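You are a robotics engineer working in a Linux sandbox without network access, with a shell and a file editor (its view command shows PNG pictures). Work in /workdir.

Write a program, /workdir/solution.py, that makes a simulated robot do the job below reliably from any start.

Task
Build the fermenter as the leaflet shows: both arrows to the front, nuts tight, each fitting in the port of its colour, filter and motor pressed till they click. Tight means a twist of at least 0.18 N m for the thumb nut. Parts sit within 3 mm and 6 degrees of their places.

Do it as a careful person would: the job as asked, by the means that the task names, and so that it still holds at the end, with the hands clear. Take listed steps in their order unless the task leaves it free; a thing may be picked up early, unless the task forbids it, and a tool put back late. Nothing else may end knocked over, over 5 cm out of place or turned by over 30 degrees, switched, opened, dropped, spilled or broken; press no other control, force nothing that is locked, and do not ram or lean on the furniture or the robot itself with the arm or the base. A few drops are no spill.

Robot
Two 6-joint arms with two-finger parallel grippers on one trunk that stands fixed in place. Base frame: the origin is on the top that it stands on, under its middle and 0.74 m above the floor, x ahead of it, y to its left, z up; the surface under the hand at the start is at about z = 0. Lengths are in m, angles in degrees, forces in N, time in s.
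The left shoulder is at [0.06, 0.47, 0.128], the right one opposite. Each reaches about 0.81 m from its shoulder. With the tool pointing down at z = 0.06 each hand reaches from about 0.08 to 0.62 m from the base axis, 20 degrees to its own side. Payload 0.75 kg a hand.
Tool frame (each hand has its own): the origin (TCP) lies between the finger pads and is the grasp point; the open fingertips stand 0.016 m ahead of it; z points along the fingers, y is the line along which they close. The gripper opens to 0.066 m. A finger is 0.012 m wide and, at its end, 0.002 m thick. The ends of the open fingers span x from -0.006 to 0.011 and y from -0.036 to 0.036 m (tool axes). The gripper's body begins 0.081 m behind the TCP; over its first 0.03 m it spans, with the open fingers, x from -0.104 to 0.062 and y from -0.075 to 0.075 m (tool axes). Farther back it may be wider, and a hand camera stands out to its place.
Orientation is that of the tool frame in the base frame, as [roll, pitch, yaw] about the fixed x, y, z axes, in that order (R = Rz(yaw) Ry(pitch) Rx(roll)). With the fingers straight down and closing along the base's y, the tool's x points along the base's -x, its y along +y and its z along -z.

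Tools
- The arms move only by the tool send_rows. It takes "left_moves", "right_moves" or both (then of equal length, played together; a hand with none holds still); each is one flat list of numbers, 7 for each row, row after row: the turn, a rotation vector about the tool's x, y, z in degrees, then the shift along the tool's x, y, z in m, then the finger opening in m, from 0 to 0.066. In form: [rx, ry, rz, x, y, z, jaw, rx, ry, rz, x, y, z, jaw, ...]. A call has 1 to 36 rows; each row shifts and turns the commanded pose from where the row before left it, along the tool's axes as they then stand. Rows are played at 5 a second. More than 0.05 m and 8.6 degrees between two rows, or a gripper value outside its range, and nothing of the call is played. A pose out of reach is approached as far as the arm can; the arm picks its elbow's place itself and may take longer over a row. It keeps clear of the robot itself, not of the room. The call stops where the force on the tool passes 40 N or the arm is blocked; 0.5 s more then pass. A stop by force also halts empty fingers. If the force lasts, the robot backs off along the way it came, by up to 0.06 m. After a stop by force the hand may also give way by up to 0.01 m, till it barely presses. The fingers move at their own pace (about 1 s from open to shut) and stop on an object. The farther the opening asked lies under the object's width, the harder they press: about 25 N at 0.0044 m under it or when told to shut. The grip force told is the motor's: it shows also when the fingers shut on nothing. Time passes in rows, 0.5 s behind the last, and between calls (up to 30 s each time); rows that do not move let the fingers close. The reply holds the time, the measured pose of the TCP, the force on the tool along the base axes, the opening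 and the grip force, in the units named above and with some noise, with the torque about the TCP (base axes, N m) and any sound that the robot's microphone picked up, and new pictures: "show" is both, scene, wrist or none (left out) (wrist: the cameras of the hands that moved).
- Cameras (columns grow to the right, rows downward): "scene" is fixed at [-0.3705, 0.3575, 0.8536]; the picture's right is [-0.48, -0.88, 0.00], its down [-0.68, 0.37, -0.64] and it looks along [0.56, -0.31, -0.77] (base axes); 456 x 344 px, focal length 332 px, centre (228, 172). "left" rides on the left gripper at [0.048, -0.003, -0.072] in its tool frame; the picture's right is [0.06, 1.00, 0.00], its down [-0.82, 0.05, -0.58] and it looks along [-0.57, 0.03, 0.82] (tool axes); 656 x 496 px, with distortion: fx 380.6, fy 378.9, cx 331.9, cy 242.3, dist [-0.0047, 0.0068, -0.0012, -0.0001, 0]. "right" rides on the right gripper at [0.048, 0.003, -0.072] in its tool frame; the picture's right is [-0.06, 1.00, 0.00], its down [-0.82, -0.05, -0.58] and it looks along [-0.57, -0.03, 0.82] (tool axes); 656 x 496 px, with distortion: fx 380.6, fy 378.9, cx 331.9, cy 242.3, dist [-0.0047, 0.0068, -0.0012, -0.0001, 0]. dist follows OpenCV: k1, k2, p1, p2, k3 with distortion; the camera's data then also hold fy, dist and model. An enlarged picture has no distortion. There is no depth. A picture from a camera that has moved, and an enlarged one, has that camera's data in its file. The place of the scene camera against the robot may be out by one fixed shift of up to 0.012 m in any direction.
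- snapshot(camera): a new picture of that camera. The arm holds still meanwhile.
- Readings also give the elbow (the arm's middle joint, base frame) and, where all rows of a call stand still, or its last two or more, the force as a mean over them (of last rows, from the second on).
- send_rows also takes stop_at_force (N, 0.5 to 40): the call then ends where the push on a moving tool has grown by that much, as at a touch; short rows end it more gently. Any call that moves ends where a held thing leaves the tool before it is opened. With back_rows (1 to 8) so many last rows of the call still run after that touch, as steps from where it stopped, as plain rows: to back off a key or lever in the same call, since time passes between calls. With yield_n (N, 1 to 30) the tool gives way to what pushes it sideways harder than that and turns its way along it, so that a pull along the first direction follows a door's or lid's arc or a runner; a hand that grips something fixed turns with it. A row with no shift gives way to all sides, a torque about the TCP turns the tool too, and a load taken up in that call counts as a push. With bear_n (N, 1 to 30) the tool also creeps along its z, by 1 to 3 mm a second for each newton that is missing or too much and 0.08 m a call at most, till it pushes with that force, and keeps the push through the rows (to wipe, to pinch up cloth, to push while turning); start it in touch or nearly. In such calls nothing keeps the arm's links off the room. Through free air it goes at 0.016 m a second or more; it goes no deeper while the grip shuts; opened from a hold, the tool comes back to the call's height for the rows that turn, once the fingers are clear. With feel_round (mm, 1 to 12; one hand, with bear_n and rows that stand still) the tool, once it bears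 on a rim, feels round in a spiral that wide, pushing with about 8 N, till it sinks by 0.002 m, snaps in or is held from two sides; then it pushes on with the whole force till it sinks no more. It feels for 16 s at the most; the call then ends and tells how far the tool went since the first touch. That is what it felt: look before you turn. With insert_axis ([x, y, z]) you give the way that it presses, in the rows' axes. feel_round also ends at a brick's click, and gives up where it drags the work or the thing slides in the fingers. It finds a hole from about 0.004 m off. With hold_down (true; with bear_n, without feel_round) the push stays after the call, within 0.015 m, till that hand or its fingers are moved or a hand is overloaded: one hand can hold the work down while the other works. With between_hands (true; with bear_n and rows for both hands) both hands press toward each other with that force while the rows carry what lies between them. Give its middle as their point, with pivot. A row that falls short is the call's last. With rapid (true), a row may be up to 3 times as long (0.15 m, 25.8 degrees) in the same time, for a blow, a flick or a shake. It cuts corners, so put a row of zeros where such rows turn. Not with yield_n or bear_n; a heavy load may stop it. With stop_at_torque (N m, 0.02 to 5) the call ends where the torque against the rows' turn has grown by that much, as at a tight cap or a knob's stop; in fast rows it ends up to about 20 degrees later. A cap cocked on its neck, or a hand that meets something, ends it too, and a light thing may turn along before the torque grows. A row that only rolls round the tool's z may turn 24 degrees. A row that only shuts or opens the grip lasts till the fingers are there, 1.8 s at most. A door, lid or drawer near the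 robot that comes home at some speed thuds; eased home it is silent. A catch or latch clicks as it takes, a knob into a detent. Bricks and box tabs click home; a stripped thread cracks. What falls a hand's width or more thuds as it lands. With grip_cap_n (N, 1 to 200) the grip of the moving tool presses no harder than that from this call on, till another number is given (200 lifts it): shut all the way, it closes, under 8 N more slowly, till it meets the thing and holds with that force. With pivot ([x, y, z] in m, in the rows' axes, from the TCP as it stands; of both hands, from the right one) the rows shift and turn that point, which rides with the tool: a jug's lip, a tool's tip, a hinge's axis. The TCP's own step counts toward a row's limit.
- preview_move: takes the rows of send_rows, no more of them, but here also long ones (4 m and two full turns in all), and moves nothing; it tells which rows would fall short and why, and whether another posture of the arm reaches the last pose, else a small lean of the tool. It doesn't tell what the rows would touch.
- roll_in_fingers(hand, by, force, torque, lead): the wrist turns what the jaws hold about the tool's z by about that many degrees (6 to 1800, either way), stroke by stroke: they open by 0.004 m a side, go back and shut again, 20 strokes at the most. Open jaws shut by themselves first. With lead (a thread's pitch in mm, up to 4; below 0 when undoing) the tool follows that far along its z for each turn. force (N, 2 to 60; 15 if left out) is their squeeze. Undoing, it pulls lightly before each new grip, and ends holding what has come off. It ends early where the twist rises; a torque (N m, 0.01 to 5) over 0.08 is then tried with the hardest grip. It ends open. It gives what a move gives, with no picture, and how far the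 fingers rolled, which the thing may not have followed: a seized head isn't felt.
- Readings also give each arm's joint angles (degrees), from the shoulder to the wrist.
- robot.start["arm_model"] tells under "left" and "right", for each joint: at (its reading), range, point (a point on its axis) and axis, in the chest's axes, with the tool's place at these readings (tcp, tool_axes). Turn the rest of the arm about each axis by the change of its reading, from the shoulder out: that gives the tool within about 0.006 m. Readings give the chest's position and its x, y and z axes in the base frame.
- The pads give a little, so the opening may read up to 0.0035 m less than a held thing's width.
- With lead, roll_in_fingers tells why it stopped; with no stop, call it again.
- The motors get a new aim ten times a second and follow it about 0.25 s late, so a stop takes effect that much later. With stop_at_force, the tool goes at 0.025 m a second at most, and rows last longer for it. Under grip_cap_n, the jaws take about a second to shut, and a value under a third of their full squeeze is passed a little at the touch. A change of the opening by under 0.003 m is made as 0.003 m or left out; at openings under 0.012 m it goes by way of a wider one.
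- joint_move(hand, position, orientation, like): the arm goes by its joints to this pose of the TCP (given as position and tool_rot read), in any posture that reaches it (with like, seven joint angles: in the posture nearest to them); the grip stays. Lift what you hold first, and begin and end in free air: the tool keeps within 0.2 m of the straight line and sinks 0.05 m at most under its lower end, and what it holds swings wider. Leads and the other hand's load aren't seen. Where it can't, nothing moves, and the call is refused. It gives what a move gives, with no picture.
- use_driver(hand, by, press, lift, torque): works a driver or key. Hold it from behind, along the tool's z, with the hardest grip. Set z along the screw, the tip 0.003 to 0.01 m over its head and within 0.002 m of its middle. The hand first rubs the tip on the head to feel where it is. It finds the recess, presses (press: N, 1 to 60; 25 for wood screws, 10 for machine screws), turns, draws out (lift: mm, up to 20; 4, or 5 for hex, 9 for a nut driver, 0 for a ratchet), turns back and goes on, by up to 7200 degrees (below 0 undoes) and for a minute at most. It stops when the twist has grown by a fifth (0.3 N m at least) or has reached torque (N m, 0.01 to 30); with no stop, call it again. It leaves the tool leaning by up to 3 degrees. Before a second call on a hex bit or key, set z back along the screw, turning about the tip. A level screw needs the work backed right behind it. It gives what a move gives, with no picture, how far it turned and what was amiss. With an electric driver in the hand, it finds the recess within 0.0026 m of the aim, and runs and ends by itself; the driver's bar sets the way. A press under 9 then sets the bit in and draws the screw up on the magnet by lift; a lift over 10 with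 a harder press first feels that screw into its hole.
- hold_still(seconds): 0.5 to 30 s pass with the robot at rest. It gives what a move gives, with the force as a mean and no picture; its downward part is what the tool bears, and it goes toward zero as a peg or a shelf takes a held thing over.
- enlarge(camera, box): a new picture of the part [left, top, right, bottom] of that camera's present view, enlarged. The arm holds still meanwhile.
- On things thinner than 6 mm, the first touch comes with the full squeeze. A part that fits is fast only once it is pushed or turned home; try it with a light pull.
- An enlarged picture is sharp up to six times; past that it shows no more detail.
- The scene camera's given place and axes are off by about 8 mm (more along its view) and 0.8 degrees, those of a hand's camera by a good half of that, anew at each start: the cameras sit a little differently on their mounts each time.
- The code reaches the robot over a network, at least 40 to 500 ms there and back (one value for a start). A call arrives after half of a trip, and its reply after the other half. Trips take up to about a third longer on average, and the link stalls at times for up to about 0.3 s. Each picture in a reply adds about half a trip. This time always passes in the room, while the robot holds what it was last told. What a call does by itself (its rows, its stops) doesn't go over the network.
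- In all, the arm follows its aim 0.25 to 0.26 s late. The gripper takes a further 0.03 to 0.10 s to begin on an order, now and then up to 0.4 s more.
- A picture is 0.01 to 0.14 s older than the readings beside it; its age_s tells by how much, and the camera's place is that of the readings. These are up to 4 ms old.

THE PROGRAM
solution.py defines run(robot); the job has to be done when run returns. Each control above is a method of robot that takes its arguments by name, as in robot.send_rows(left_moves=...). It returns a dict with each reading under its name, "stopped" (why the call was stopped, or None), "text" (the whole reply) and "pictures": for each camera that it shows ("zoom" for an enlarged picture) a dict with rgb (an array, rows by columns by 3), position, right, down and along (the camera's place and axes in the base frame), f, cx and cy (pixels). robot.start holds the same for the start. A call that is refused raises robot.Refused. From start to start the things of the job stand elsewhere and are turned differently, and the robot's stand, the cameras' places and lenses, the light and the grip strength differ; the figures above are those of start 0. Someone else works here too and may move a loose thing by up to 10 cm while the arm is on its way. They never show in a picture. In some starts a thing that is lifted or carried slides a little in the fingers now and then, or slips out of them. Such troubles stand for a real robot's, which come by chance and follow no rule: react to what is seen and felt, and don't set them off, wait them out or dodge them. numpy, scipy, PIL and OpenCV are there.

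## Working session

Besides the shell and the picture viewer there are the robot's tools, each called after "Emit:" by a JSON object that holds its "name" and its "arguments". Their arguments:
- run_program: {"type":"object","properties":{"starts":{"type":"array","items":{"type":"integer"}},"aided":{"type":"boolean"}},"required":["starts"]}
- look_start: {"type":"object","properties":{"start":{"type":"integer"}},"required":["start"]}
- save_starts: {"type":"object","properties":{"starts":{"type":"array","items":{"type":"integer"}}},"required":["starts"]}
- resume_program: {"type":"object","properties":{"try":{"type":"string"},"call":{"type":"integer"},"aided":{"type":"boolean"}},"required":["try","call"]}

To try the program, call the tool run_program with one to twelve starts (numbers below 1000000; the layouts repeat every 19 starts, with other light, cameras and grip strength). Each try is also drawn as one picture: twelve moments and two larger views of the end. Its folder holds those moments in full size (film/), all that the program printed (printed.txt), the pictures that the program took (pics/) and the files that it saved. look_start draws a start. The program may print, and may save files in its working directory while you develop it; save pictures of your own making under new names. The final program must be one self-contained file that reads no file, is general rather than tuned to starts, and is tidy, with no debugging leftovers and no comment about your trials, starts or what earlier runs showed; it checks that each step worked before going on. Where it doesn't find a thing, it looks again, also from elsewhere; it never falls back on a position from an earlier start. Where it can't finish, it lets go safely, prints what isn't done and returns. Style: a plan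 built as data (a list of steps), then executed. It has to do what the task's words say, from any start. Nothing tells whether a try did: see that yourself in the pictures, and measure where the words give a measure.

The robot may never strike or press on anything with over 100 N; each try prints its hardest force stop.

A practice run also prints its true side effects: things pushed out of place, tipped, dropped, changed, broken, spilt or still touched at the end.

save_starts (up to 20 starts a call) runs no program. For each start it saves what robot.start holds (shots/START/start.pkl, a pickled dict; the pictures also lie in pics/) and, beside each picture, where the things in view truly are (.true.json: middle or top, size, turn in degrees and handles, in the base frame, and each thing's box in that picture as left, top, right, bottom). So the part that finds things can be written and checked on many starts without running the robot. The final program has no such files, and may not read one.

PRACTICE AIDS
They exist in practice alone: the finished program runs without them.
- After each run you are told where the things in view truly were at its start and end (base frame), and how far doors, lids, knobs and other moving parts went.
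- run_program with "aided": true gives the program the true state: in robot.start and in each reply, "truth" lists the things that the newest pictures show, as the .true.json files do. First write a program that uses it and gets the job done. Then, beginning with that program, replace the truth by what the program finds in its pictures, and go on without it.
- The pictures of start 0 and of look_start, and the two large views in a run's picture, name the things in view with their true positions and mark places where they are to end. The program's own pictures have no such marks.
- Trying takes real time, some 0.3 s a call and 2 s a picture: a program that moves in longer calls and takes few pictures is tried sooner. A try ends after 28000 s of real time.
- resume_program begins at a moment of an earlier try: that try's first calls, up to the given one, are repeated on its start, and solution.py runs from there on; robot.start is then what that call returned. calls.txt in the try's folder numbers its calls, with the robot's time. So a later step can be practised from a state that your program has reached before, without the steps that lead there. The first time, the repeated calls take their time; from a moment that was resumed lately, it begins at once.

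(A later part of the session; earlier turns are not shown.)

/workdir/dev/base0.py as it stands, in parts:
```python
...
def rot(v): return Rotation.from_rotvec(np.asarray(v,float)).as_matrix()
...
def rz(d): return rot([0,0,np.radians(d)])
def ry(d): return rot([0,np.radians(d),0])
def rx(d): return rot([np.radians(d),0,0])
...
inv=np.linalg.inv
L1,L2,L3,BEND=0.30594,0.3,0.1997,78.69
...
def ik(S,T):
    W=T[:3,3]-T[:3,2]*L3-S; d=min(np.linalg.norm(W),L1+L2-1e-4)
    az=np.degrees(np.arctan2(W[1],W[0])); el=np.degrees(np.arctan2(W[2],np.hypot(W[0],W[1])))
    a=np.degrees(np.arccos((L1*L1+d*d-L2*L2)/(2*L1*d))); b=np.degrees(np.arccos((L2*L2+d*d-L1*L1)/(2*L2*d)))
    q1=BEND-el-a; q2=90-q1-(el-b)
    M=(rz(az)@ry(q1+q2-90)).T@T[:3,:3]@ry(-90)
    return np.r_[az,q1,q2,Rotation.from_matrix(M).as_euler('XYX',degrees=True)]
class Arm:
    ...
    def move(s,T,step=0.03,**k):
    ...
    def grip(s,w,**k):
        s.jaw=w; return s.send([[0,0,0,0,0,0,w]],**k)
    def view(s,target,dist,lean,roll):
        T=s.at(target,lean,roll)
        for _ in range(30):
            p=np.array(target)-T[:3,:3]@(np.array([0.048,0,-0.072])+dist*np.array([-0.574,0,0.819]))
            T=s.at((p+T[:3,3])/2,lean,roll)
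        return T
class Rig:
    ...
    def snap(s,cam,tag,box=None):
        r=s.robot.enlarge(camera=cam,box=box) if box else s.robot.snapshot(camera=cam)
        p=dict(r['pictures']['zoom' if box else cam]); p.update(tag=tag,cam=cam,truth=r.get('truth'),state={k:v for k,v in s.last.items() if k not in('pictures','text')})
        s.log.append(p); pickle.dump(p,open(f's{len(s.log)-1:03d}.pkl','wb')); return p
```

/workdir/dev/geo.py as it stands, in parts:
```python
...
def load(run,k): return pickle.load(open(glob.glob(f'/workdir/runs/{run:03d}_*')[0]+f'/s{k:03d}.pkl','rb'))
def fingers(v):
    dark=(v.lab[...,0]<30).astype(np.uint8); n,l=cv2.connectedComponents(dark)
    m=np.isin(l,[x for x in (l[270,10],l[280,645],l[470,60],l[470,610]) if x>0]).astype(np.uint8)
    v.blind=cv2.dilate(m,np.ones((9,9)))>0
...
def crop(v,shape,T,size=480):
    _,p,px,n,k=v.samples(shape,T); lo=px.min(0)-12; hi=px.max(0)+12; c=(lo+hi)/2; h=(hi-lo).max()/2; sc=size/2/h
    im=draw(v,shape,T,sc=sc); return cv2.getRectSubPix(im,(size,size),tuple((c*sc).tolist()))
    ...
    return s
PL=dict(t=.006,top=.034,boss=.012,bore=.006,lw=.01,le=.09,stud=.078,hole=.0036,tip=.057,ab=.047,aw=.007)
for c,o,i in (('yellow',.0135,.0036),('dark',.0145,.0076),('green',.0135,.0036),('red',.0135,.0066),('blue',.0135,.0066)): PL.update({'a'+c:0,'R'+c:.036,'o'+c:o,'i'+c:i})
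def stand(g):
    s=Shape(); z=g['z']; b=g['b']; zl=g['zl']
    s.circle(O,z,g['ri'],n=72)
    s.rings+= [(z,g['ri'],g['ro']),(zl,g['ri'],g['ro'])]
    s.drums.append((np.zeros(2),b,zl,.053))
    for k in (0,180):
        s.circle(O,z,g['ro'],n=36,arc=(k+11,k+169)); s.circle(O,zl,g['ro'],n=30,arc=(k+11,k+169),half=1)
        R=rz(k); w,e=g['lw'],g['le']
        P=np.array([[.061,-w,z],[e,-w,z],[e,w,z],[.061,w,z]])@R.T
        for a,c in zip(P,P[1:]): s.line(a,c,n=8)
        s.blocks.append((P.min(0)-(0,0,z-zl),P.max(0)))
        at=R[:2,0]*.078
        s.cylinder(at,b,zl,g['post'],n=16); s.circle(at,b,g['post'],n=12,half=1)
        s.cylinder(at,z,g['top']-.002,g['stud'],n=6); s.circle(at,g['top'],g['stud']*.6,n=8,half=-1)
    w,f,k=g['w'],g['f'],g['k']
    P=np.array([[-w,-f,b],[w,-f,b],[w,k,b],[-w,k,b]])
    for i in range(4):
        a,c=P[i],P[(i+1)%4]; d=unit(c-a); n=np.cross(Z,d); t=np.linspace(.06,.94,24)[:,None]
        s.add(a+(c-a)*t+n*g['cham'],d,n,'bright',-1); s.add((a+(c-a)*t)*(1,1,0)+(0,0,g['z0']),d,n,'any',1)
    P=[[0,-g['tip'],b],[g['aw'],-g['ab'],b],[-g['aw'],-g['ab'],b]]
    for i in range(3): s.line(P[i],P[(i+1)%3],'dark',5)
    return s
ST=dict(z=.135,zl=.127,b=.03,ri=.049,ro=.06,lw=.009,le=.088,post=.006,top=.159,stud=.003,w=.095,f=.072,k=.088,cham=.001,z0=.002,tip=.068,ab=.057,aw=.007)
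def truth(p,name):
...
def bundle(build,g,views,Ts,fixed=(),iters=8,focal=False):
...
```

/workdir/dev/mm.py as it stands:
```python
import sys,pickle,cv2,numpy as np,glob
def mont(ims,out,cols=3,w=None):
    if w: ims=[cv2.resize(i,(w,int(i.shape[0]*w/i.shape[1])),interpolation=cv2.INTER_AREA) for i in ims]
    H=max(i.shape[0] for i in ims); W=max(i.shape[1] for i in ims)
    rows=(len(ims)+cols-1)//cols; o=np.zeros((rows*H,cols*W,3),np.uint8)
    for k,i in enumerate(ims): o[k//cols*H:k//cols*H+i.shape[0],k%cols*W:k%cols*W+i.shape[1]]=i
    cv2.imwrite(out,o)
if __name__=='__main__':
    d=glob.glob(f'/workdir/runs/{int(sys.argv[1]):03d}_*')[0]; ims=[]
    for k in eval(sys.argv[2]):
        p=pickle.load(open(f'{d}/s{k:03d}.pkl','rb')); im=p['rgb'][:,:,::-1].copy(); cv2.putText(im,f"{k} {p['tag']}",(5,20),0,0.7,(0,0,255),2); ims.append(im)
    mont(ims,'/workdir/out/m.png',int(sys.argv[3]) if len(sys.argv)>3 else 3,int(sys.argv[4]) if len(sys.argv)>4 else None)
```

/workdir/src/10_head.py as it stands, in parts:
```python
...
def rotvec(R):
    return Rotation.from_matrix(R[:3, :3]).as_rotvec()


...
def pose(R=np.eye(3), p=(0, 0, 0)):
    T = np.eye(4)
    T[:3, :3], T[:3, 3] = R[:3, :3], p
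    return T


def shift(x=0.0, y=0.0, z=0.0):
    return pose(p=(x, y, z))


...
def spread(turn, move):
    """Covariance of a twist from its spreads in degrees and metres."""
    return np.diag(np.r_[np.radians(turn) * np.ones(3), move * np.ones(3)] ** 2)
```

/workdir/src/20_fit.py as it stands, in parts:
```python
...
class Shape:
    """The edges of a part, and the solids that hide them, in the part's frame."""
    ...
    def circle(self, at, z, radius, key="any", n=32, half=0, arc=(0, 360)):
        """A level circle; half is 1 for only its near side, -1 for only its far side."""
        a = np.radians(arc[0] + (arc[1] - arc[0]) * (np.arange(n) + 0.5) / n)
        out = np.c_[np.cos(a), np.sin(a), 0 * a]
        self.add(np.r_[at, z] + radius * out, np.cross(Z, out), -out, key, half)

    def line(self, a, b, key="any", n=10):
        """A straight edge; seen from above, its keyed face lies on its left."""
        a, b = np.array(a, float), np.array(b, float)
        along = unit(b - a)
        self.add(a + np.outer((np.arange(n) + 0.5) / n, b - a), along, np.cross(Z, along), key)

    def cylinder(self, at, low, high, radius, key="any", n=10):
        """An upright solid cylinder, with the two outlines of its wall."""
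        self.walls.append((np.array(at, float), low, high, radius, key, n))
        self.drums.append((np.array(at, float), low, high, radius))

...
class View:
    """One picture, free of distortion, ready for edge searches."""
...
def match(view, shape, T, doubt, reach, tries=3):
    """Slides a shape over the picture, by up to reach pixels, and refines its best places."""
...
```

View /workdir/out/m.png

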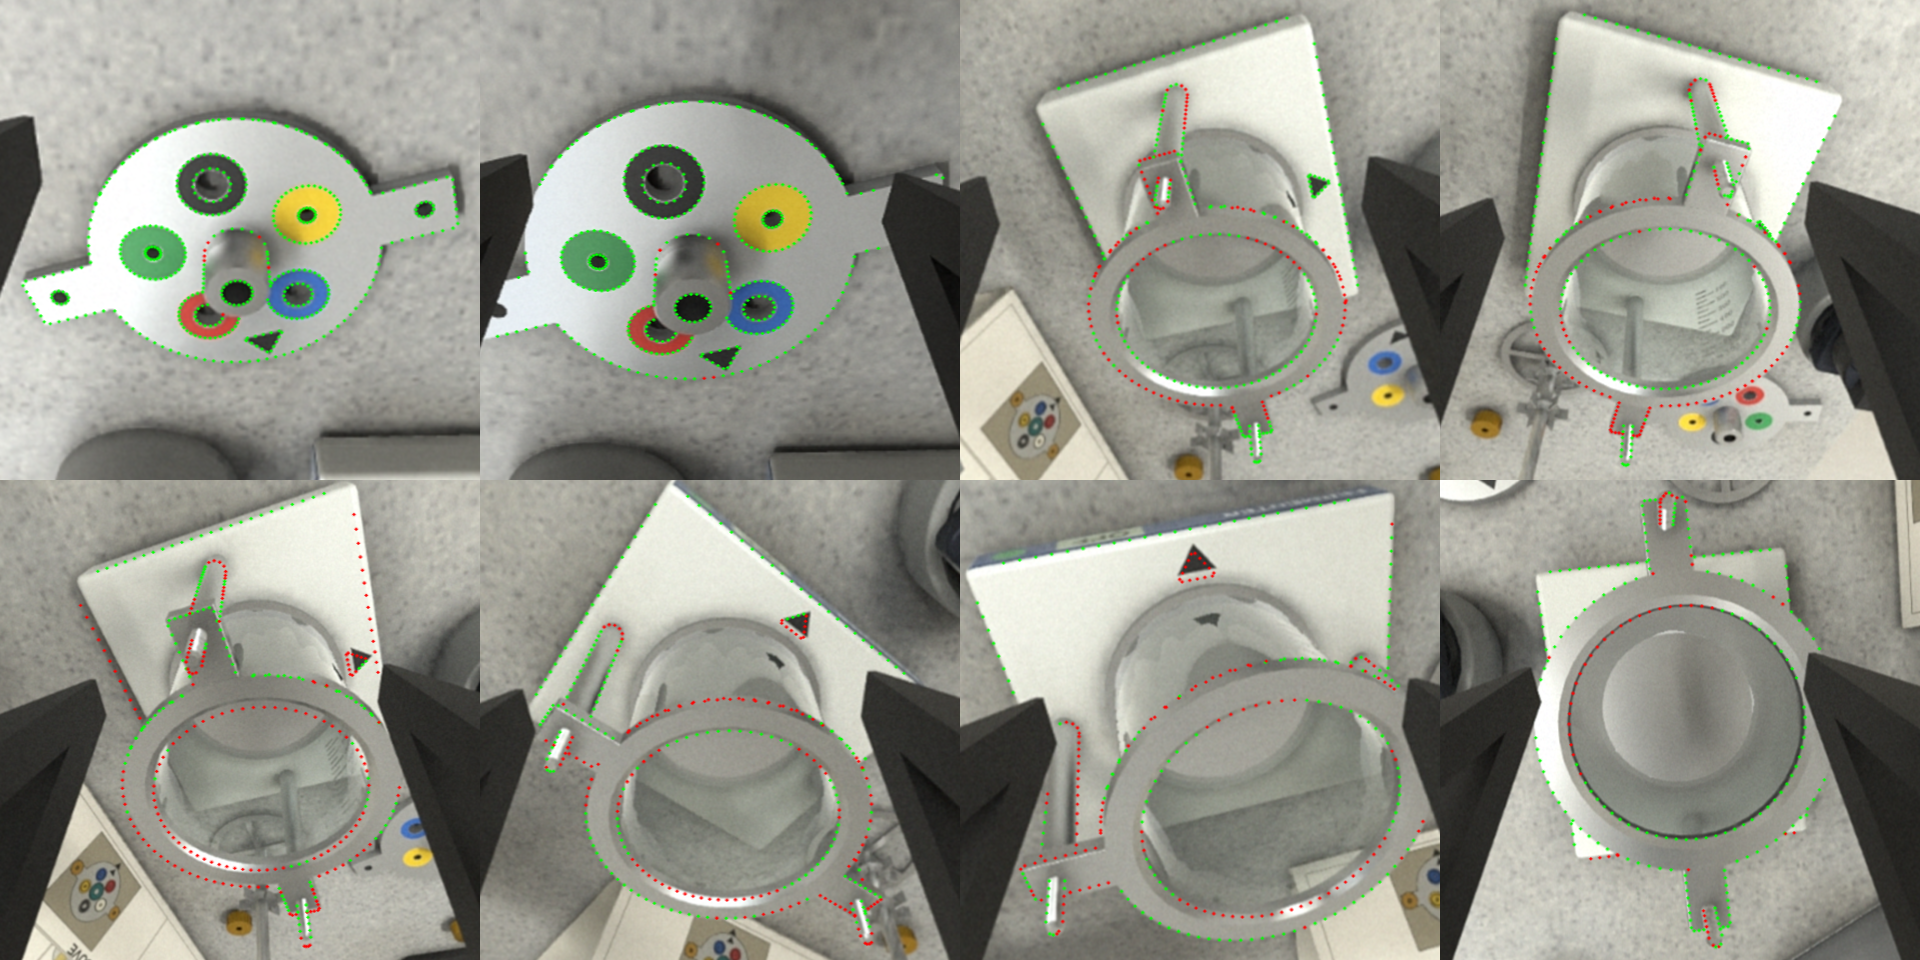

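```bash
cd /workdir && python3 - <<'E'
s=open('dev/geo.py').read()
s=s.replace("s.circle(O,z,g['ri'],n=72)\n","s.circle(O,z,g['ri'],n=60); s.circle(O,g['z2'],g['r2'],n=60)\n").replace("(zl,g['ri'],g['ro'])]","(zl,g['r2'],g['ro'])]").replace("b,zl,.053","b,zl-.008,.052")
s=s.replace("ST=dict(z=.135,zl=.127,b=.03,ri=.049,ro=.06,lw=.009,le=.088,post=.006,top=.159,stud=.003,w=.095,f=.072,k=.088,cham=.001,z0=.002,tip=.068,ab=.057,aw=.007)","ST=dict(z=.136,zl=.130,b=.03,ri=.052,r2=.048,z2=.131,ro=.061,lw=.009,le=.088,post=.006,top=.159,stud=.003,w=.095,f=.08,k=.08,cham=.0005,z0=.002,tip=.075,ab=.063,aw=.009)")
s=s.replace("PL=dict(t=.006,top=.034,boss=.012,bore=.006,lw=.01,le=.09,stud=.078,hole=.0036,tip=.057,ab=.047,aw=.007)","PL=dict(t=.008,top=.034,boss=.013,bore=.006,lw=.012,le=.09,stud=.078,hole=.0036,tip=.057,ab=.045,aw=.009)").replace("'R'+c:.036","'R'+c:.034")
s+='''
def shaft(g):
    s=Shape(); t=g['t']
    s.circle(O,t,g['ro'],n=60); s.circle(O,0,g['ro'],n=50,half=1); s.circle(O,t,g['ri'],n=50)
    s.cylinder(O,.075,g['top']-.004,g['r'],n=20); s.circle(O,g['top'],g['rt'],n=12,half=-1)
    s.drums.append((np.zeros(2),.02,.065,.021))
    return s
SH=dict(t=.004,ro=.047,ri=.04,top=.146,r=.004,rt=.003)
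def nut(g):
    s=Shape()
    s.cylinder(O,g['lo'],g['top'],g['r'],'brass',4); s.circle(O,g['top'],g['r'],'brass',40,half=-1); s.circle(O,g['lo'],g['r'],'brass',40,half=1); s.circle(O,g['top'],g['r'],'any',30,half=1)
    s.circle(O,g['top'],g['hole'],'dark',16); return s
NU=dict(lo=.005,top=.017,r=.0135,hole=.003)
def motor(g):
    s=Shape()
    s.cylinder(O,g['a'],g['b'],g['r'],'teal',20); s.cylinder(O,0,g['a'],g['r2'],'any',10)
    s.circle(O,g['a'],g['r'],'any',40,half=1); s.circle(O,0,g['r2'],'any',40); s.circle(O,g['c'],g['rc'],'any',40)
    s.cylinder(O,g['c'],g['top'],g['rs'],n=4); s.circle(O,g['top'],g['rs'],n=12); s.drums.append((np.zeros(2),g['b'],g['c'],g['rc']))
    return s
MO=dict(a=.024,b=.072,c=.075,r=.018,r2=.018,rc=.015,top=.083,rs=.005)
def holder(g):
    s=Shape(); z=.113
    for c,(i,j) in dict(green=(-1,-1),yellow=(0,-1),blue=(0,1),red=(1,1)).items():
        at=(i*g['dx'],j*g['dy'])
        s.cylinder(at,z,z+g['h'],g['r'],c,8); s.circle(at,z,g['r'],c,24,half=1); s.circle(at,z+g['h'],g['rt'],c,24,half=-1)
        s.cylinder(at,z+g['h'],z+g['h2'],g['rs'],'any',4); s.circle(at,z+g['h2'],g['rs'],'any',10,half=-1)
    at=(-g['dx'],g['dy'])
    s.cylinder(at,z,z+g['ch'],g['cr'],'dark',16); s.circle(at,z,g['cr'],'dark',24,half=1); s.circle(at,z+g['ct'],g['cs'],'any',16)
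    at=(g['dx'],-g['dy'])
    s.cylinder(at,z+g['fl'],z+g['fh'],g['fr'],'any',3); s.circle(at,z+g['fh'],g['fr'],'bright',32); s.circle(at,z+g['fl'],g['fr'],'any',32,half=1)
    P=np.array([[-g['w'],-g['d'],z],[g['w'],-g['d'],z],[g['w'],g['d'],z],[-g['w'],g['d'],z]])
    for i in range(4): s.line(P[i],P[(i+1)%4],n=24)
    return s
HO=dict(dx=.055,dy=.028,h=.024,r=.01,rt=.0095,h2=.031,rs=.003,ch=.055,cr=.0115,ct=.065,cs=.005,fl=.008,fh=.016,fr=.0125,w=.085,d=.055)
'''
open('dev/geo.py','w').write(s)
E
cat > dev/g1.py <<'E'
exec(open('/workdir/dev/geo.py').read())
ims=[]; obs=[]
for name,build,g,ks,W,fixed,show in (('plate',plate,PL,[37,38,39,40,41,42,44],pose(rz(16),[.049,.161,0]),('ayellow',),[]),
   ('stand',stand,ST,list(range(16,24))+[29,30,31,32],pose(rz(-90),[.168,-.05,0]),('b',),[1,2,3,4,8,10]),
   ('shaft',shaft,SH,[33,34,35,36],shift(.218,.132),('ro',),[1,2]),
   ('nut',nut,NU,[43,44,45],shift(.038,.314),('r','top'),[0]),
   ('motor',motor,MO,[24,25,26,27,28],pose(rz(156)@rx(90),[.065,-.276,.018])@shift(z=-.0415),('r',),[1]),
   ('holder',holder,HO,range(10,16),pose(rz(-63),[.301,-.319,0]),('dx',),[1,2])):
    V=[];Ts=[]
    for k in ks:
        p=load(4,k); v=View(p); fingers(v)
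        Ws=[W] if name!='motor' else [pose(rz(a)@ry(90),[.065,-.276,.018])@shift(z=-.0415) for a in (156,-24,66,246)]
        fs=[match(v,build(g),inv(v.told)@w,spread(3,.02),50,8) for w in Ws]; i=np.argmax([f.hits for f in fs]); f=fs[i]; W=Ws[i]; V.append(v); Ts.append(f.T); print(k,i,f.hits,f.count,end='; ')
    g,Ts=bundle(build,g,V,Ts,fixed=fixed)
    if name=='stand':
      Ts=[max([match(v,build(g),T0,spread(6,.03),30,8) for T0 in (T,inv(v.told)@W)],key=lambda f:f.hits).T for v,T in zip(V,Ts)]
      g,Ts=bundle(build,g,V,Ts,fixed=fixed)
    for k,v,T in zip(ks,V,Ts):
        C=W@inv(T)
        if name in('stand','holder'): print(k,'cam err mm',((C-v.told)[:3,3]*1000).round(1),'deg',np.degrees(rotvec(C[:3,:3]@v.told[:3,:3].T)).round(2))
    ims+=[crop(V[i],build(g),Ts[i]) for i in show]
mont(ims,'/workdir/out/m.png',4)
E
time python3 dev/g1.py
```

```text
37 0 403 474; 38 0 345 407; 39 0 408 464; 40 0 353 413; 41 0 324 404; 42 0 362 432; 44 0 377 456; rms 0.19 share 0.96 focal 1.0
{'t': 8.17, 'top': 34.14, 'boss': 12.93, 'bore': 5.94, 'lw': 12.13, 'le': 90.1, 'stud': 77.99, 'hole': 3.56, 'tip': 56.98, 'ab': 45.07, 'aw': 9.17, 'ayellow': 0.0, 'Ryellow': 33.98, 'oyellow': 13.38, 'iyellow': 3.42, 'adark': 98.6, 'Rdark': 33.98, 'odark': 13.31, 'idark': 7.32, 'agreen': 60.12, 'Rgreen': 34.0, 'ogreen': 13.24, 'igreen': 3.19, 'ared': 30.07, 'Rred': 34.08, 'ored': 13.17, 'ired': 6.09, 'ablue': -75.37, 'Rblue': 34.07, 'oblue': 13.29, 'iblue': 6.12}
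16 0 256 405; 17 0 279 388; 18 0 220 377; 19 0 242 385; 20 0 173 344; 21 0 240 288; 22 0 247 342; 23 0 233 389; 29 0 267 407; 30 0 246 355; 31 0 247 374; 32 0 228 286; rms 0.279 share 0.82 focal 1.0
{'z': 137.35, 'zl': 129.32, 'b': 30.0, 'ri': 50.93, 'r2': 47.87, 'z2': 134.3, 'ro': 59.96, 'lw': 8.05, 'le': 86.33, 'post': 5.88, 'top': 158.42, 'stud': 2.87, 'w': 95.01, 'f': 80.07, 'k': 80.45, 'cham': 1.06, 'z0': 6.57, 'tip': 73.75, 'ab': 62.03, 'aw': 8.83}
rms 0.279 share 0.82 focal 1.0
{'z': 137.35, 'zl': 129.32, 'b': 30.0, 'ri': 50.92, 'r2': 47.87, 'z2': 134.29, 'ro': 59.96, 'lw': 8.05, 'le': 86.32, 'post': 5.87, 'top': 158.42, 'stud': 2.87, 'w': 95.01, 'f': 80.08, 'k': 80.45, 'cham': 1.06, 'z0': 6.59, 'tip': 73.75, 'ab': 62.03, 'aw': 8.83}
16 cam err mm [-2.4 -8.4 -0.8] deg [-0.82 -0.26  0.5 ]
17 cam err mm [ 2.3 -9.3 -0.7] deg [-0.41  0.3   0.43]
18 cam err mm [-1.4 -8.  -0.5] deg [-0.84 -0.15  0.47]
19 cam err mm [-3.1 -5.  -0.6] deg [-1.37 -0.09  0.59]
20 cam err mm [-2.3 -0.8 -1.1] deg [-1.57  0.14  0.47]
21 cam err mm [ 5.4  2.6 -0.1] deg [-1.2   0.63  0.66]
22 cam err mm [4.7 1.4 0.5] deg [-1.07  0.33  0.69]
23 cam err mm [-1.8 -7.9  0.9] deg [-0.85 -0.12  0.61]
29 cam err mm [-9.7 -4.   0.7] deg [-0.82 -1.56 -0.66]
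30 cam err mm [-8.5 -4.8  0.6] deg [-0.96 -1.26 -0.81]
31 cam err mm [-6.8 -0.9  1.9] deg [-0.63 -1.46 -0.72]
32 cam err mm [-4.2  1.   3.4] deg [-0.75 -1.97 -0.68]
33 0 114 155; 34 0 116 155; 35 0 117 153; 36 0 131 157; rms 0.238 share 0.86 focal 1.0
{'t': -0.14, 'ro': 47.0, 'ri': 40.16, 'top': 144.17, 'r': 5.03, 'rt': 2.51}
43 0 72 77; 44 0 69 77; 45 0 71 77; rms 0.206 share 0.91 focal 1.0
{'lo': 5.7, 'top': 17.0, 'r': 13.5, 'hole': 3.13}
24 0 94 135; 25 0 92 156; 26 0 104 155; 27 0 92 130; 28 0 93 130; rms 0.259 share 0.84 focal 1.0
{'a': 23.56, 'b': 72.0, 'c': 78.25, 'r': 18.0, 'r2': 18.23, 'rc': 16.13, 'top': 84.34, 'rs': 6.12}
10 0 226 382; 11 0 215 333; 12 0 221 408; 13 0 231 347; 14 0 193 340; 15 0 261 407; rms 0.269 share 0.83 focal 1.0
{'dx': 55.0, 'dy': 27.99, 'h': 28.71, 'r': 9.76, 'rt': 9.9, 'h2': 37.34, 'rs': 2.91, 'ch': 55.0, 'cr': 11.21, 'ct': 67.16, 'cs': 4.37, 'fl': 13.84, 'fh': 22.73, 'fr': 12.55, 'w': 84.95, 'd': 54.94}
10 cam err mm [-4.6 -2.6  9. ] deg [-0.63  0.57  0.57]
11 cam err mm [-3.7  2.2  8.5] deg [-1.08  0.87  0.49]
12 cam err mm [2.7 4.4 8.3] deg [-0.95  1.45  0.51]
13 cam err mm [7.9 0.8 9.1] deg [-0.3   1.54  0.64]
14 cam err mm [-4.7 -2.6 10.2] deg [-0.42  0.53  0.59]
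15 cam err mm [ 0.8 -7.4  7.7] deg [0.54 0.57 0.44]
real	0m18.769s
user	0m22.533s
sys	0m0.312s
```

View /workdir/out/m.png

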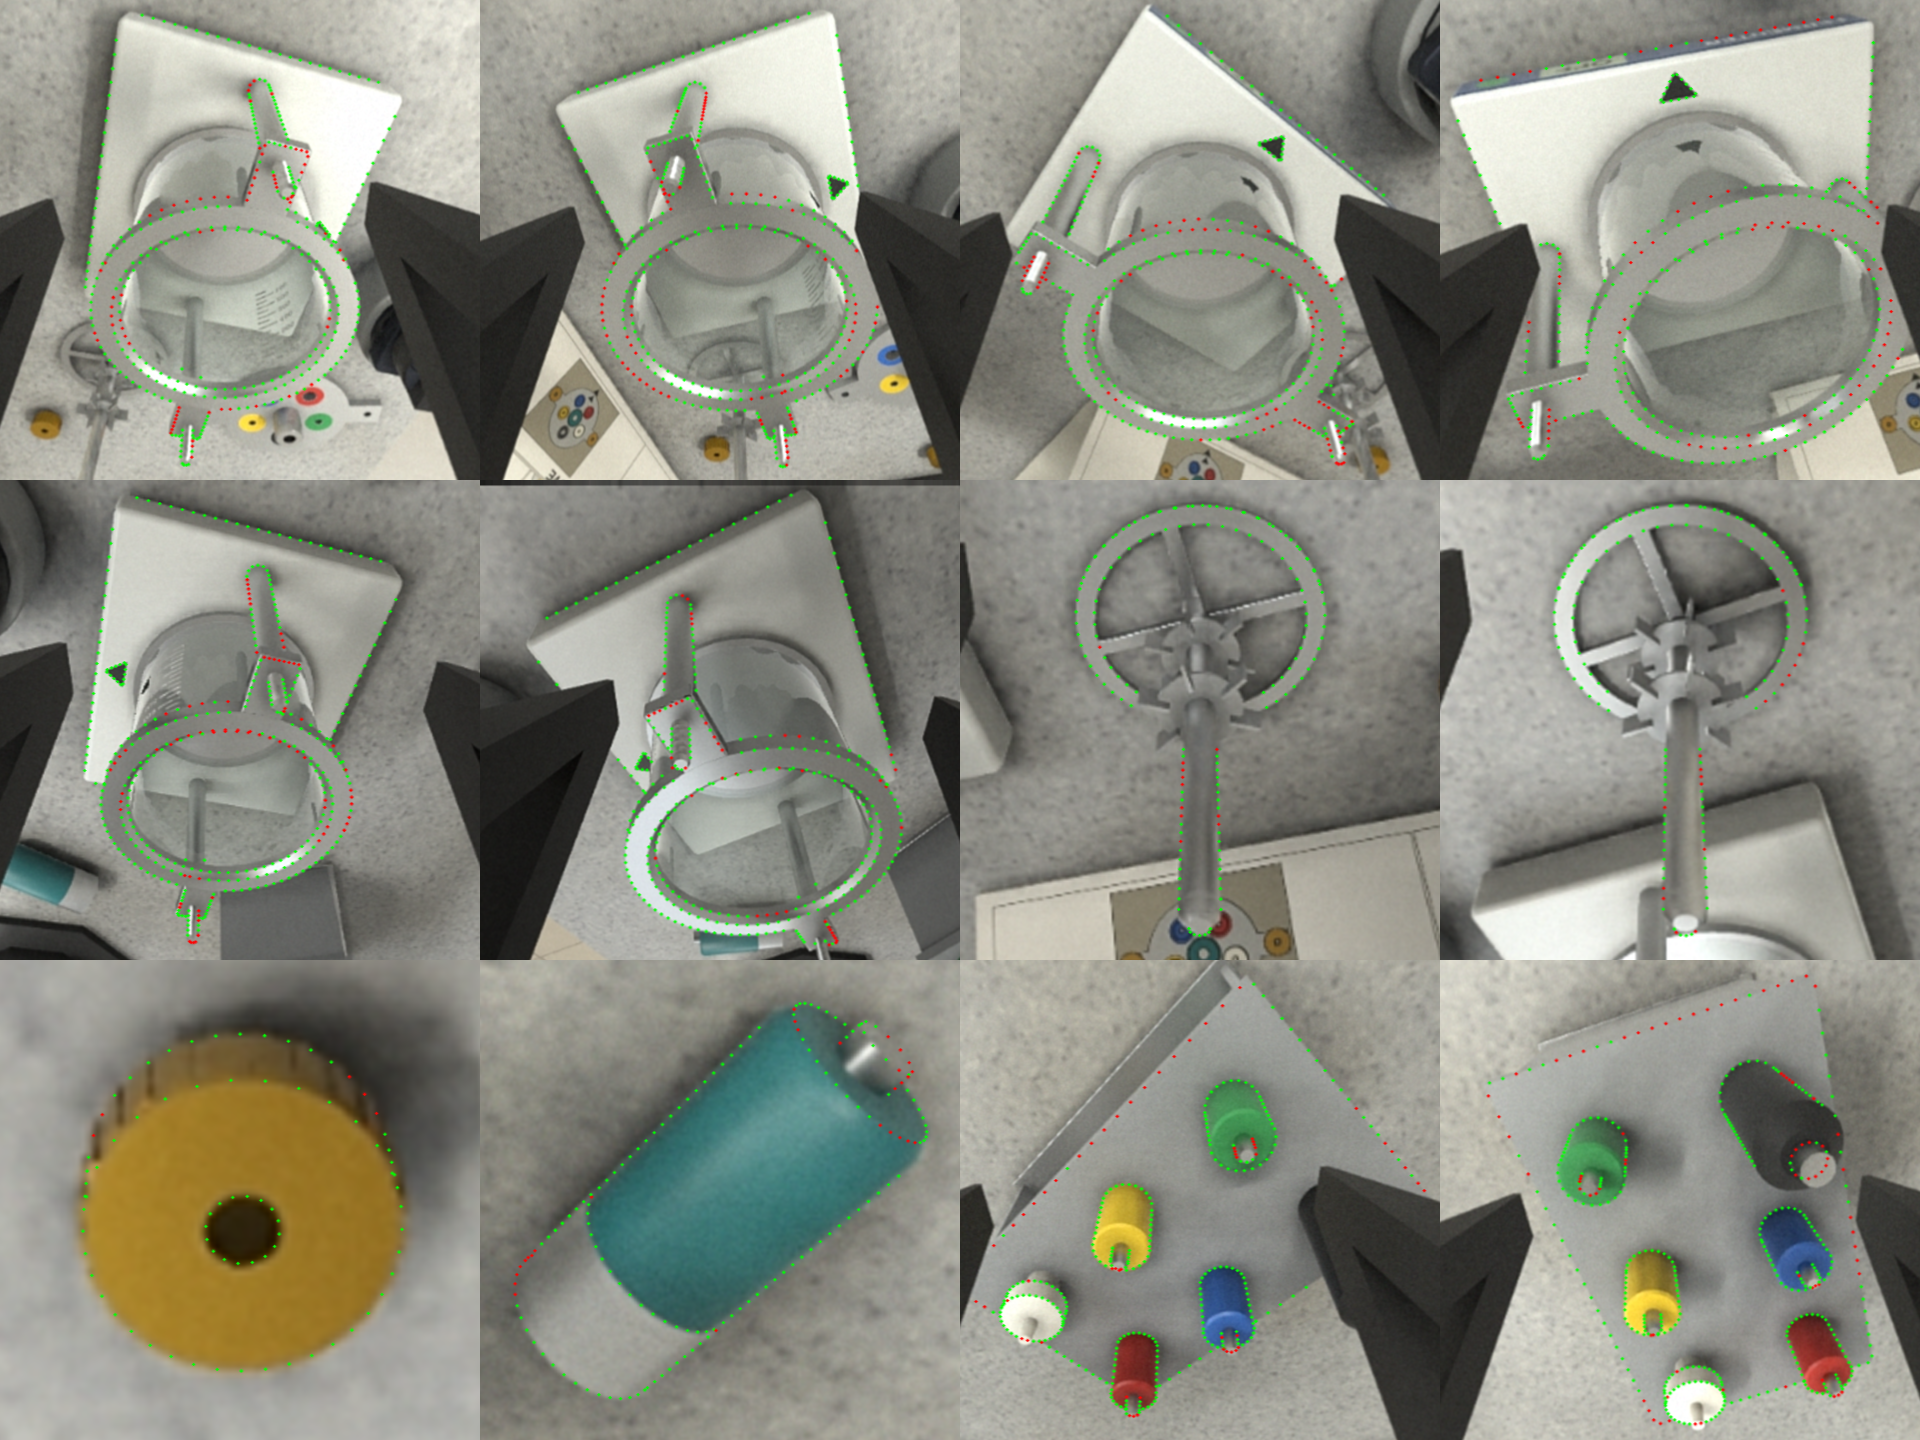

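```bash
cd /workdir && cat > dev/survey.py <<'E'
def run(robot):
    g=Rig(robot); L,R=g.L,g.R
    tr={t['name']:t for t in robot.start['truth']}
    rng=np.random.default_rng(1)
    def tour(a,tag,tg,n,zmin,leans=(-10,30),ds=(0.18,0.3)):
        k=0
        while k<n:
            d,lean,roll=rng.uniform(*ds),rng.uniform(*leans),rng.uniform(-170,170)
            T=a.view(tg,d,lean,roll); c=np.array(tg,float)
            side=rot(rz(ik(a.S,T)[0])[:,0]*np.radians(rng.uniform(-15,15))); T=pose(side,c-side@c)@T; q=ik(a.S,T)
            W=T[:3,3]-T[:3,2]*L3
            if T[2,3]<zmin or np.linalg.norm(W-a.S)>0.59 or q[4]>122 or abs(q[5])>170 or np.hypot(*T[:2,3])<0.18 or np.hypot(*(T[:3,3]-a.S)[:2])<0.17 or T[0,3]>0.33: continue
            k+=1; r=a.move(T,step=0.04); g.snap(a.h,tag)
    for a in (L,R):
        g.snap(a.h,'fingers'); a.grip(0.02); g.snap(a.h,'fingers'); a.grip(0.066)
    five=abs(tr['fermenter stand']['centre'][1]-0.05)<0.01
    if five:
        sc=robot.start['pictures']['scene']; p=np.array([0.33,-0.12,0.27]); d=p-sc['position']; yaw=np.degrees(np.arctan2(d[1],d[0]))
        for k,w in ((0,0.066),(0,0.02),(90,0.02)):
            R.jaw=w; R.move(pose(rz(yaw)@ry(180+20)@rz(k),p)); R.grip(w)
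            c=(R.T()@[0,0,-0.07,1])[:3]-sc['position']; u=sc['cx']+sc['f']*(c@sc['right'])/(c@sc['along']); v=sc['cy']+sc['f']*(c@sc['down'])/(c@sc['along'])
            g.snap('scene','gripper',[int(u-55),int(max(0,v-45)),int(u+55),int(v+45)])
    L.move(L.at([0.22,0.3,0.3]))
    h=tr['probe holder']['centre']; s=tr['fermenter stand']['centre']; p=tr['head plate']['centre']
    tour(R,'holder',[h[0],h[1],0.12],8,0.225)
    if five:
        for nm,lean in (('air pipe',-15),('air filter',20),('condenser',20)):
            c=tr[nm]['centre']; R.move(R.view([c[0],c[1],0.14],0.24,lean,-60)); g.snap('right',nm,[250,170,410,310])
    tour(R,'stand',[s[0],s[1],0.1],8,0.225,ds=(0.24,0.33))
    R.move(R.at([0.2,-0.3,0.3]))
    tour(L,'stand',[s[0],s[1],0.1],8,0.225,ds=(0.24,0.33))
    tour(L,'plate',[p[0],p[1],0.01],8,0.18,ds=(0.22,0.32),leans=(-25,15))
E
cat dev/base0.py dev/survey.py > solution.py
```

```text
(no output)
```

Emit:
{"name": "run_program", "arguments": {"starts": [5,7,3], "aided": true}}

```text
start 5: the program ran to its end; ended at 166 s after 89 calls; force stops 0; side effects: none; picture: runs/005_start5/film.png
truly, at the start (base frame, m): stirrer shaft middle [0.19, 0.284, 0.073], turned -65.0 degrees; head plate middle [0.018, 0.277, 0.017], turned -114.0 degrees; acidity probe middle [0.332, -0.281, 0.082], turned -72.0 degrees; oxygen probe middle [0.314, -0.229, 0.082], turned -72.0 degrees; temperature probe middle [0.261, -0.247, 0.084], turned -72.0 degrees; air pipe middle [0.244, -0.195, 0.079], turned -72.0 degrees; condenser middle [0.297, -0.177, 0.131], turned -72.0 degrees; thumb nut middle [0.184, 0.4, 0.009], turned 147.0 degrees; thumb nut middle [0.24, 0.378, 0.009], turned 77.0 degrees; air filter middle [0.279, -0.299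, 0.122], turned 108.0 degrees; stirrer motor middle [0.096, -0.184, 0.018], turned 106.0 degrees; probe holder middle [0.288, -0.238, 0.057], turned -72.0 degrees; fermenter stand middle [0.168, 0.05, 0.079], turned -90.0 degrees; leaflet middle [0.452, 0.331, 0.133], turned -76.0 degrees
truly, at the end (base frame, m): stirrer shaft middle [0.19, 0.284, 0.073], turned -65.0 degrees; head plate middle [0.018, 0.277, 0.017], turned -114.0 degrees; acidity probe middle [0.332, -0.281, 0.082], turned -72.0 degrees; oxygen probe middle [0.314, -0.229, 0.082], turned -72.0 degrees; temperature probe middle [0.261, -0.247, 0.084], turned -72.0 degrees; air pipe middle [0.244, -0.195, 0.079], turned -72.0 degrees; condenser middle [0.297, -0.177, 0.131], turned -72.0 degrees; thumb nut middle [0.184, 0.4, 0.009], turned 147.0 degrees; thumb nut middle [0.24, 0.378, 0.009], turned 77.0 degrees; air filter middle [0.279, -0.299, 0.122], turned 108.0 degrees; stirrer motor middle [0.096, -0.184, 0.018], turned 106.0 degrees; probe holder middle [0.288, -0.238, 0.057], turned -72.0 degrees; fermenter stand middle [0.168, 0.05, 0.079], turned -90.0 degrees

start 7: the program ran to its end; ended at 140 s after 74 calls; force stops 0; side effects: none; picture: runs/005_start7/film.png
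truly, at the start (base frame, m): stirrer shaft middle [0.327, -0.113, 0.073], turned -101.0 degrees; head plate middle [0.163, 0.149, 0.017], turned 3.0 degrees; acidity probe middle [0.265, -0.37, 0.082], turned -114.0 degrees; oxygen probe middle [0.287, -0.32, 0.082], turned -114.0 degrees; temperature probe middle [0.236, -0.297, 0.084], turned -114.0 degrees; air pipe middle [0.258, -0.247, 0.079], turned -114.0 degrees; condenser middle [0.309, -0.269, 0.131], turned -114.0 degrees; thumb nut middle [0.182, 0.303, 0.009], turned 40.0 degrees; thumb nut middle [0.234, 0.348, 0.009], turned -93.0 degrees; air filter middle [0.213, -0.347, 0.122], turned 66.0 degrees; stirrer motor middle [0.075, -0.282, 0.018], turned -161.0 degrees; probe holder middle [0.261, -0.308, 0.057], turned -114.0 degrees; reagent jar cap middle [0.548, 0.56, 0.098], turned -75.0 degrees; leaflet middle [0.463, 0.222, 0.133], turned -95.0 degrees; reagent jar middle [0.548, 0.56, 0.052], turned -75.0 degrees; fermenter stand middle [0.168, -0.05, 0.079], turned -90.0 degrees
truly, at the end (base frame, m): stirrer shaft middle [0.327, -0.113, 0.073], turned -101.0 degrees; head plate middle [0.163, 0.149, 0.017], turned 3.0 degrees; acidity probe middle [0.265, -0.37, 0.082], turned -114.0 degrees; oxygen probe middle [0.287, -0.32, 0.082], turned -114.0 degrees; temperature probe middle [0.236, -0.297, 0.084], turned -114.0 degrees; air pipe middle [0.258, -0.247, 0.079], turned -114.0 degrees; condenser middle [0.309, -0.269, 0.131], turned -114.0 degrees; thumb nut middle [0.182, 0.303, 0.009], turned 40.0 degrees; thumb nut middle [0.234, 0.348, 0.009], turned -93.0 degrees; air filter middle [0.213, -0.347, 0.122], turned 66.0 degrees; stirrer motor middle [0.075, -0.282, 0.018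], turned -161.0 degrees; probe holder middle [0.261, -0.308, 0.057], turned -114.0 degrees; fermenter stand middle [0.168, -0.05, 0.079], turned -90.0 degrees; leaflet middle [0.463, 0.222, 0.133], turned -95.0 degrees

start 3: the program ran to its end; ended at 121 s after 74 calls; force stops 0; side effects: none; picture: runs/005_start3/film.png
truly, at the start (base frame, m): stirrer shaft middle [0.319, 0.0, 0.073], turned 88.0 degrees; head plate middle [0.035, 0.268, 0.017], turned 136.0 degrees; acidity probe middle [0.257, -0.327, 0.082], turned -89.0 degrees; oxygen probe middle [0.256, -0.272, 0.082], turned -89.0 degrees; temperature probe middle [0.2, -0.273, 0.084], turned -89.0 degrees; air pipe middle [0.199, -0.218, 0.079], turned -89.0 degrees; condenser middle [0.255, -0.217, 0.131], turned -89.0 degrees; thumb nut middle [0.279, 0.19, 0.009], turned 96.0 degrees; thumb nut middle [0.234, 0.25, 0.009], turned 66.0 degrees; air filter middle [0.201, -0.328, 0.122], turned 91.0 degrees; stirrer motor middle [0.095, -0.195, 0.018], turned 20.0 degrees; probe holder middle [0.228, -0.273, 0.057], turned -89.0 degrees; reagent jar cap middle [0.548, 0.56, 0.098], turned -75.0 degrees; reagent jar middle [0.548, 0.56, 0.052], turned -75.0 degrees; leaflet middle [0.502, 0.177, 0.133], turned -88.0 degrees; fermenter stand middle [0.168, -0.05, 0.079], turned -90.0 degrees
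truly, at the end (base frame, m): stirrer shaft middle [0.319, 0.0, 0.073], turned 88.0 degrees; head plate middle [0.035, 0.268, 0.017], turned 136.0 degrees; acidity probe middle [0.257, -0.327, 0.082], turned -89.0 degrees; oxygen probe middle [0.256, -0.272, 0.082], turned -89.0 degrees; temperature probe middle [0.2, -0.273, 0.084], turned -89.0 degrees; air pipe middle [0.199, -0.218, 0.079], turned -89.0 degrees; condenser middle [0.255, -0.217, 0.131], turned -89.0 degrees; thumb nut middle [0.279, 0.19, 0.009], turned 96.0 degrees; thumb nut middle [0.234, 0.25, 0.009], turned 66.0 degrees; air filter middle [0.201, -0.328, 0.122], turned 91.0 degrees; stirrer motor middle [0.095, -0.195, 0.018], turned 20.0 degrees; probe holder middle [0.228, -0.273, 0.057], turned -89.0 degrees; fermenter stand middle [0.168, -0.05, 0.079], turned -90.0 degrees; leaflet middle [0.502, 0.177, 0.133], turned -88.0 degrees
```

```bash
cd /workdir && python3 - <<'E'
import sys,pickle,cv2; sys.path.insert(0,'dev')
from mm import mont
ims=[]
for k in (4,5,6,15,16,17):
    p=pickle.load(open(f'runs/005_start5/s{k:03d}.pkl','rb')); im=p['rgb'][:,:,::-1]
    ims.append(cv2.resize(im,(656,496),interpolation=cv2.INTER_CUBIC))
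    if k<7:
        import numpy as np
        ims[-1]=(255*(ims[-1]/255)**0.55).astype(np.uint8)
        print(p['tag'],'mm/px',1000*((np.array(p['state']['right_position'])+(0,0,.05)-p['position'])@p['along'])/p['f']*456/656)
mont(ims,'out/m.png',3)
E
```

```text
gripper mm/px 0.512469945176687
gripper mm/px 0.5124142855015982
gripper mm/px 0.5130052015588737
```

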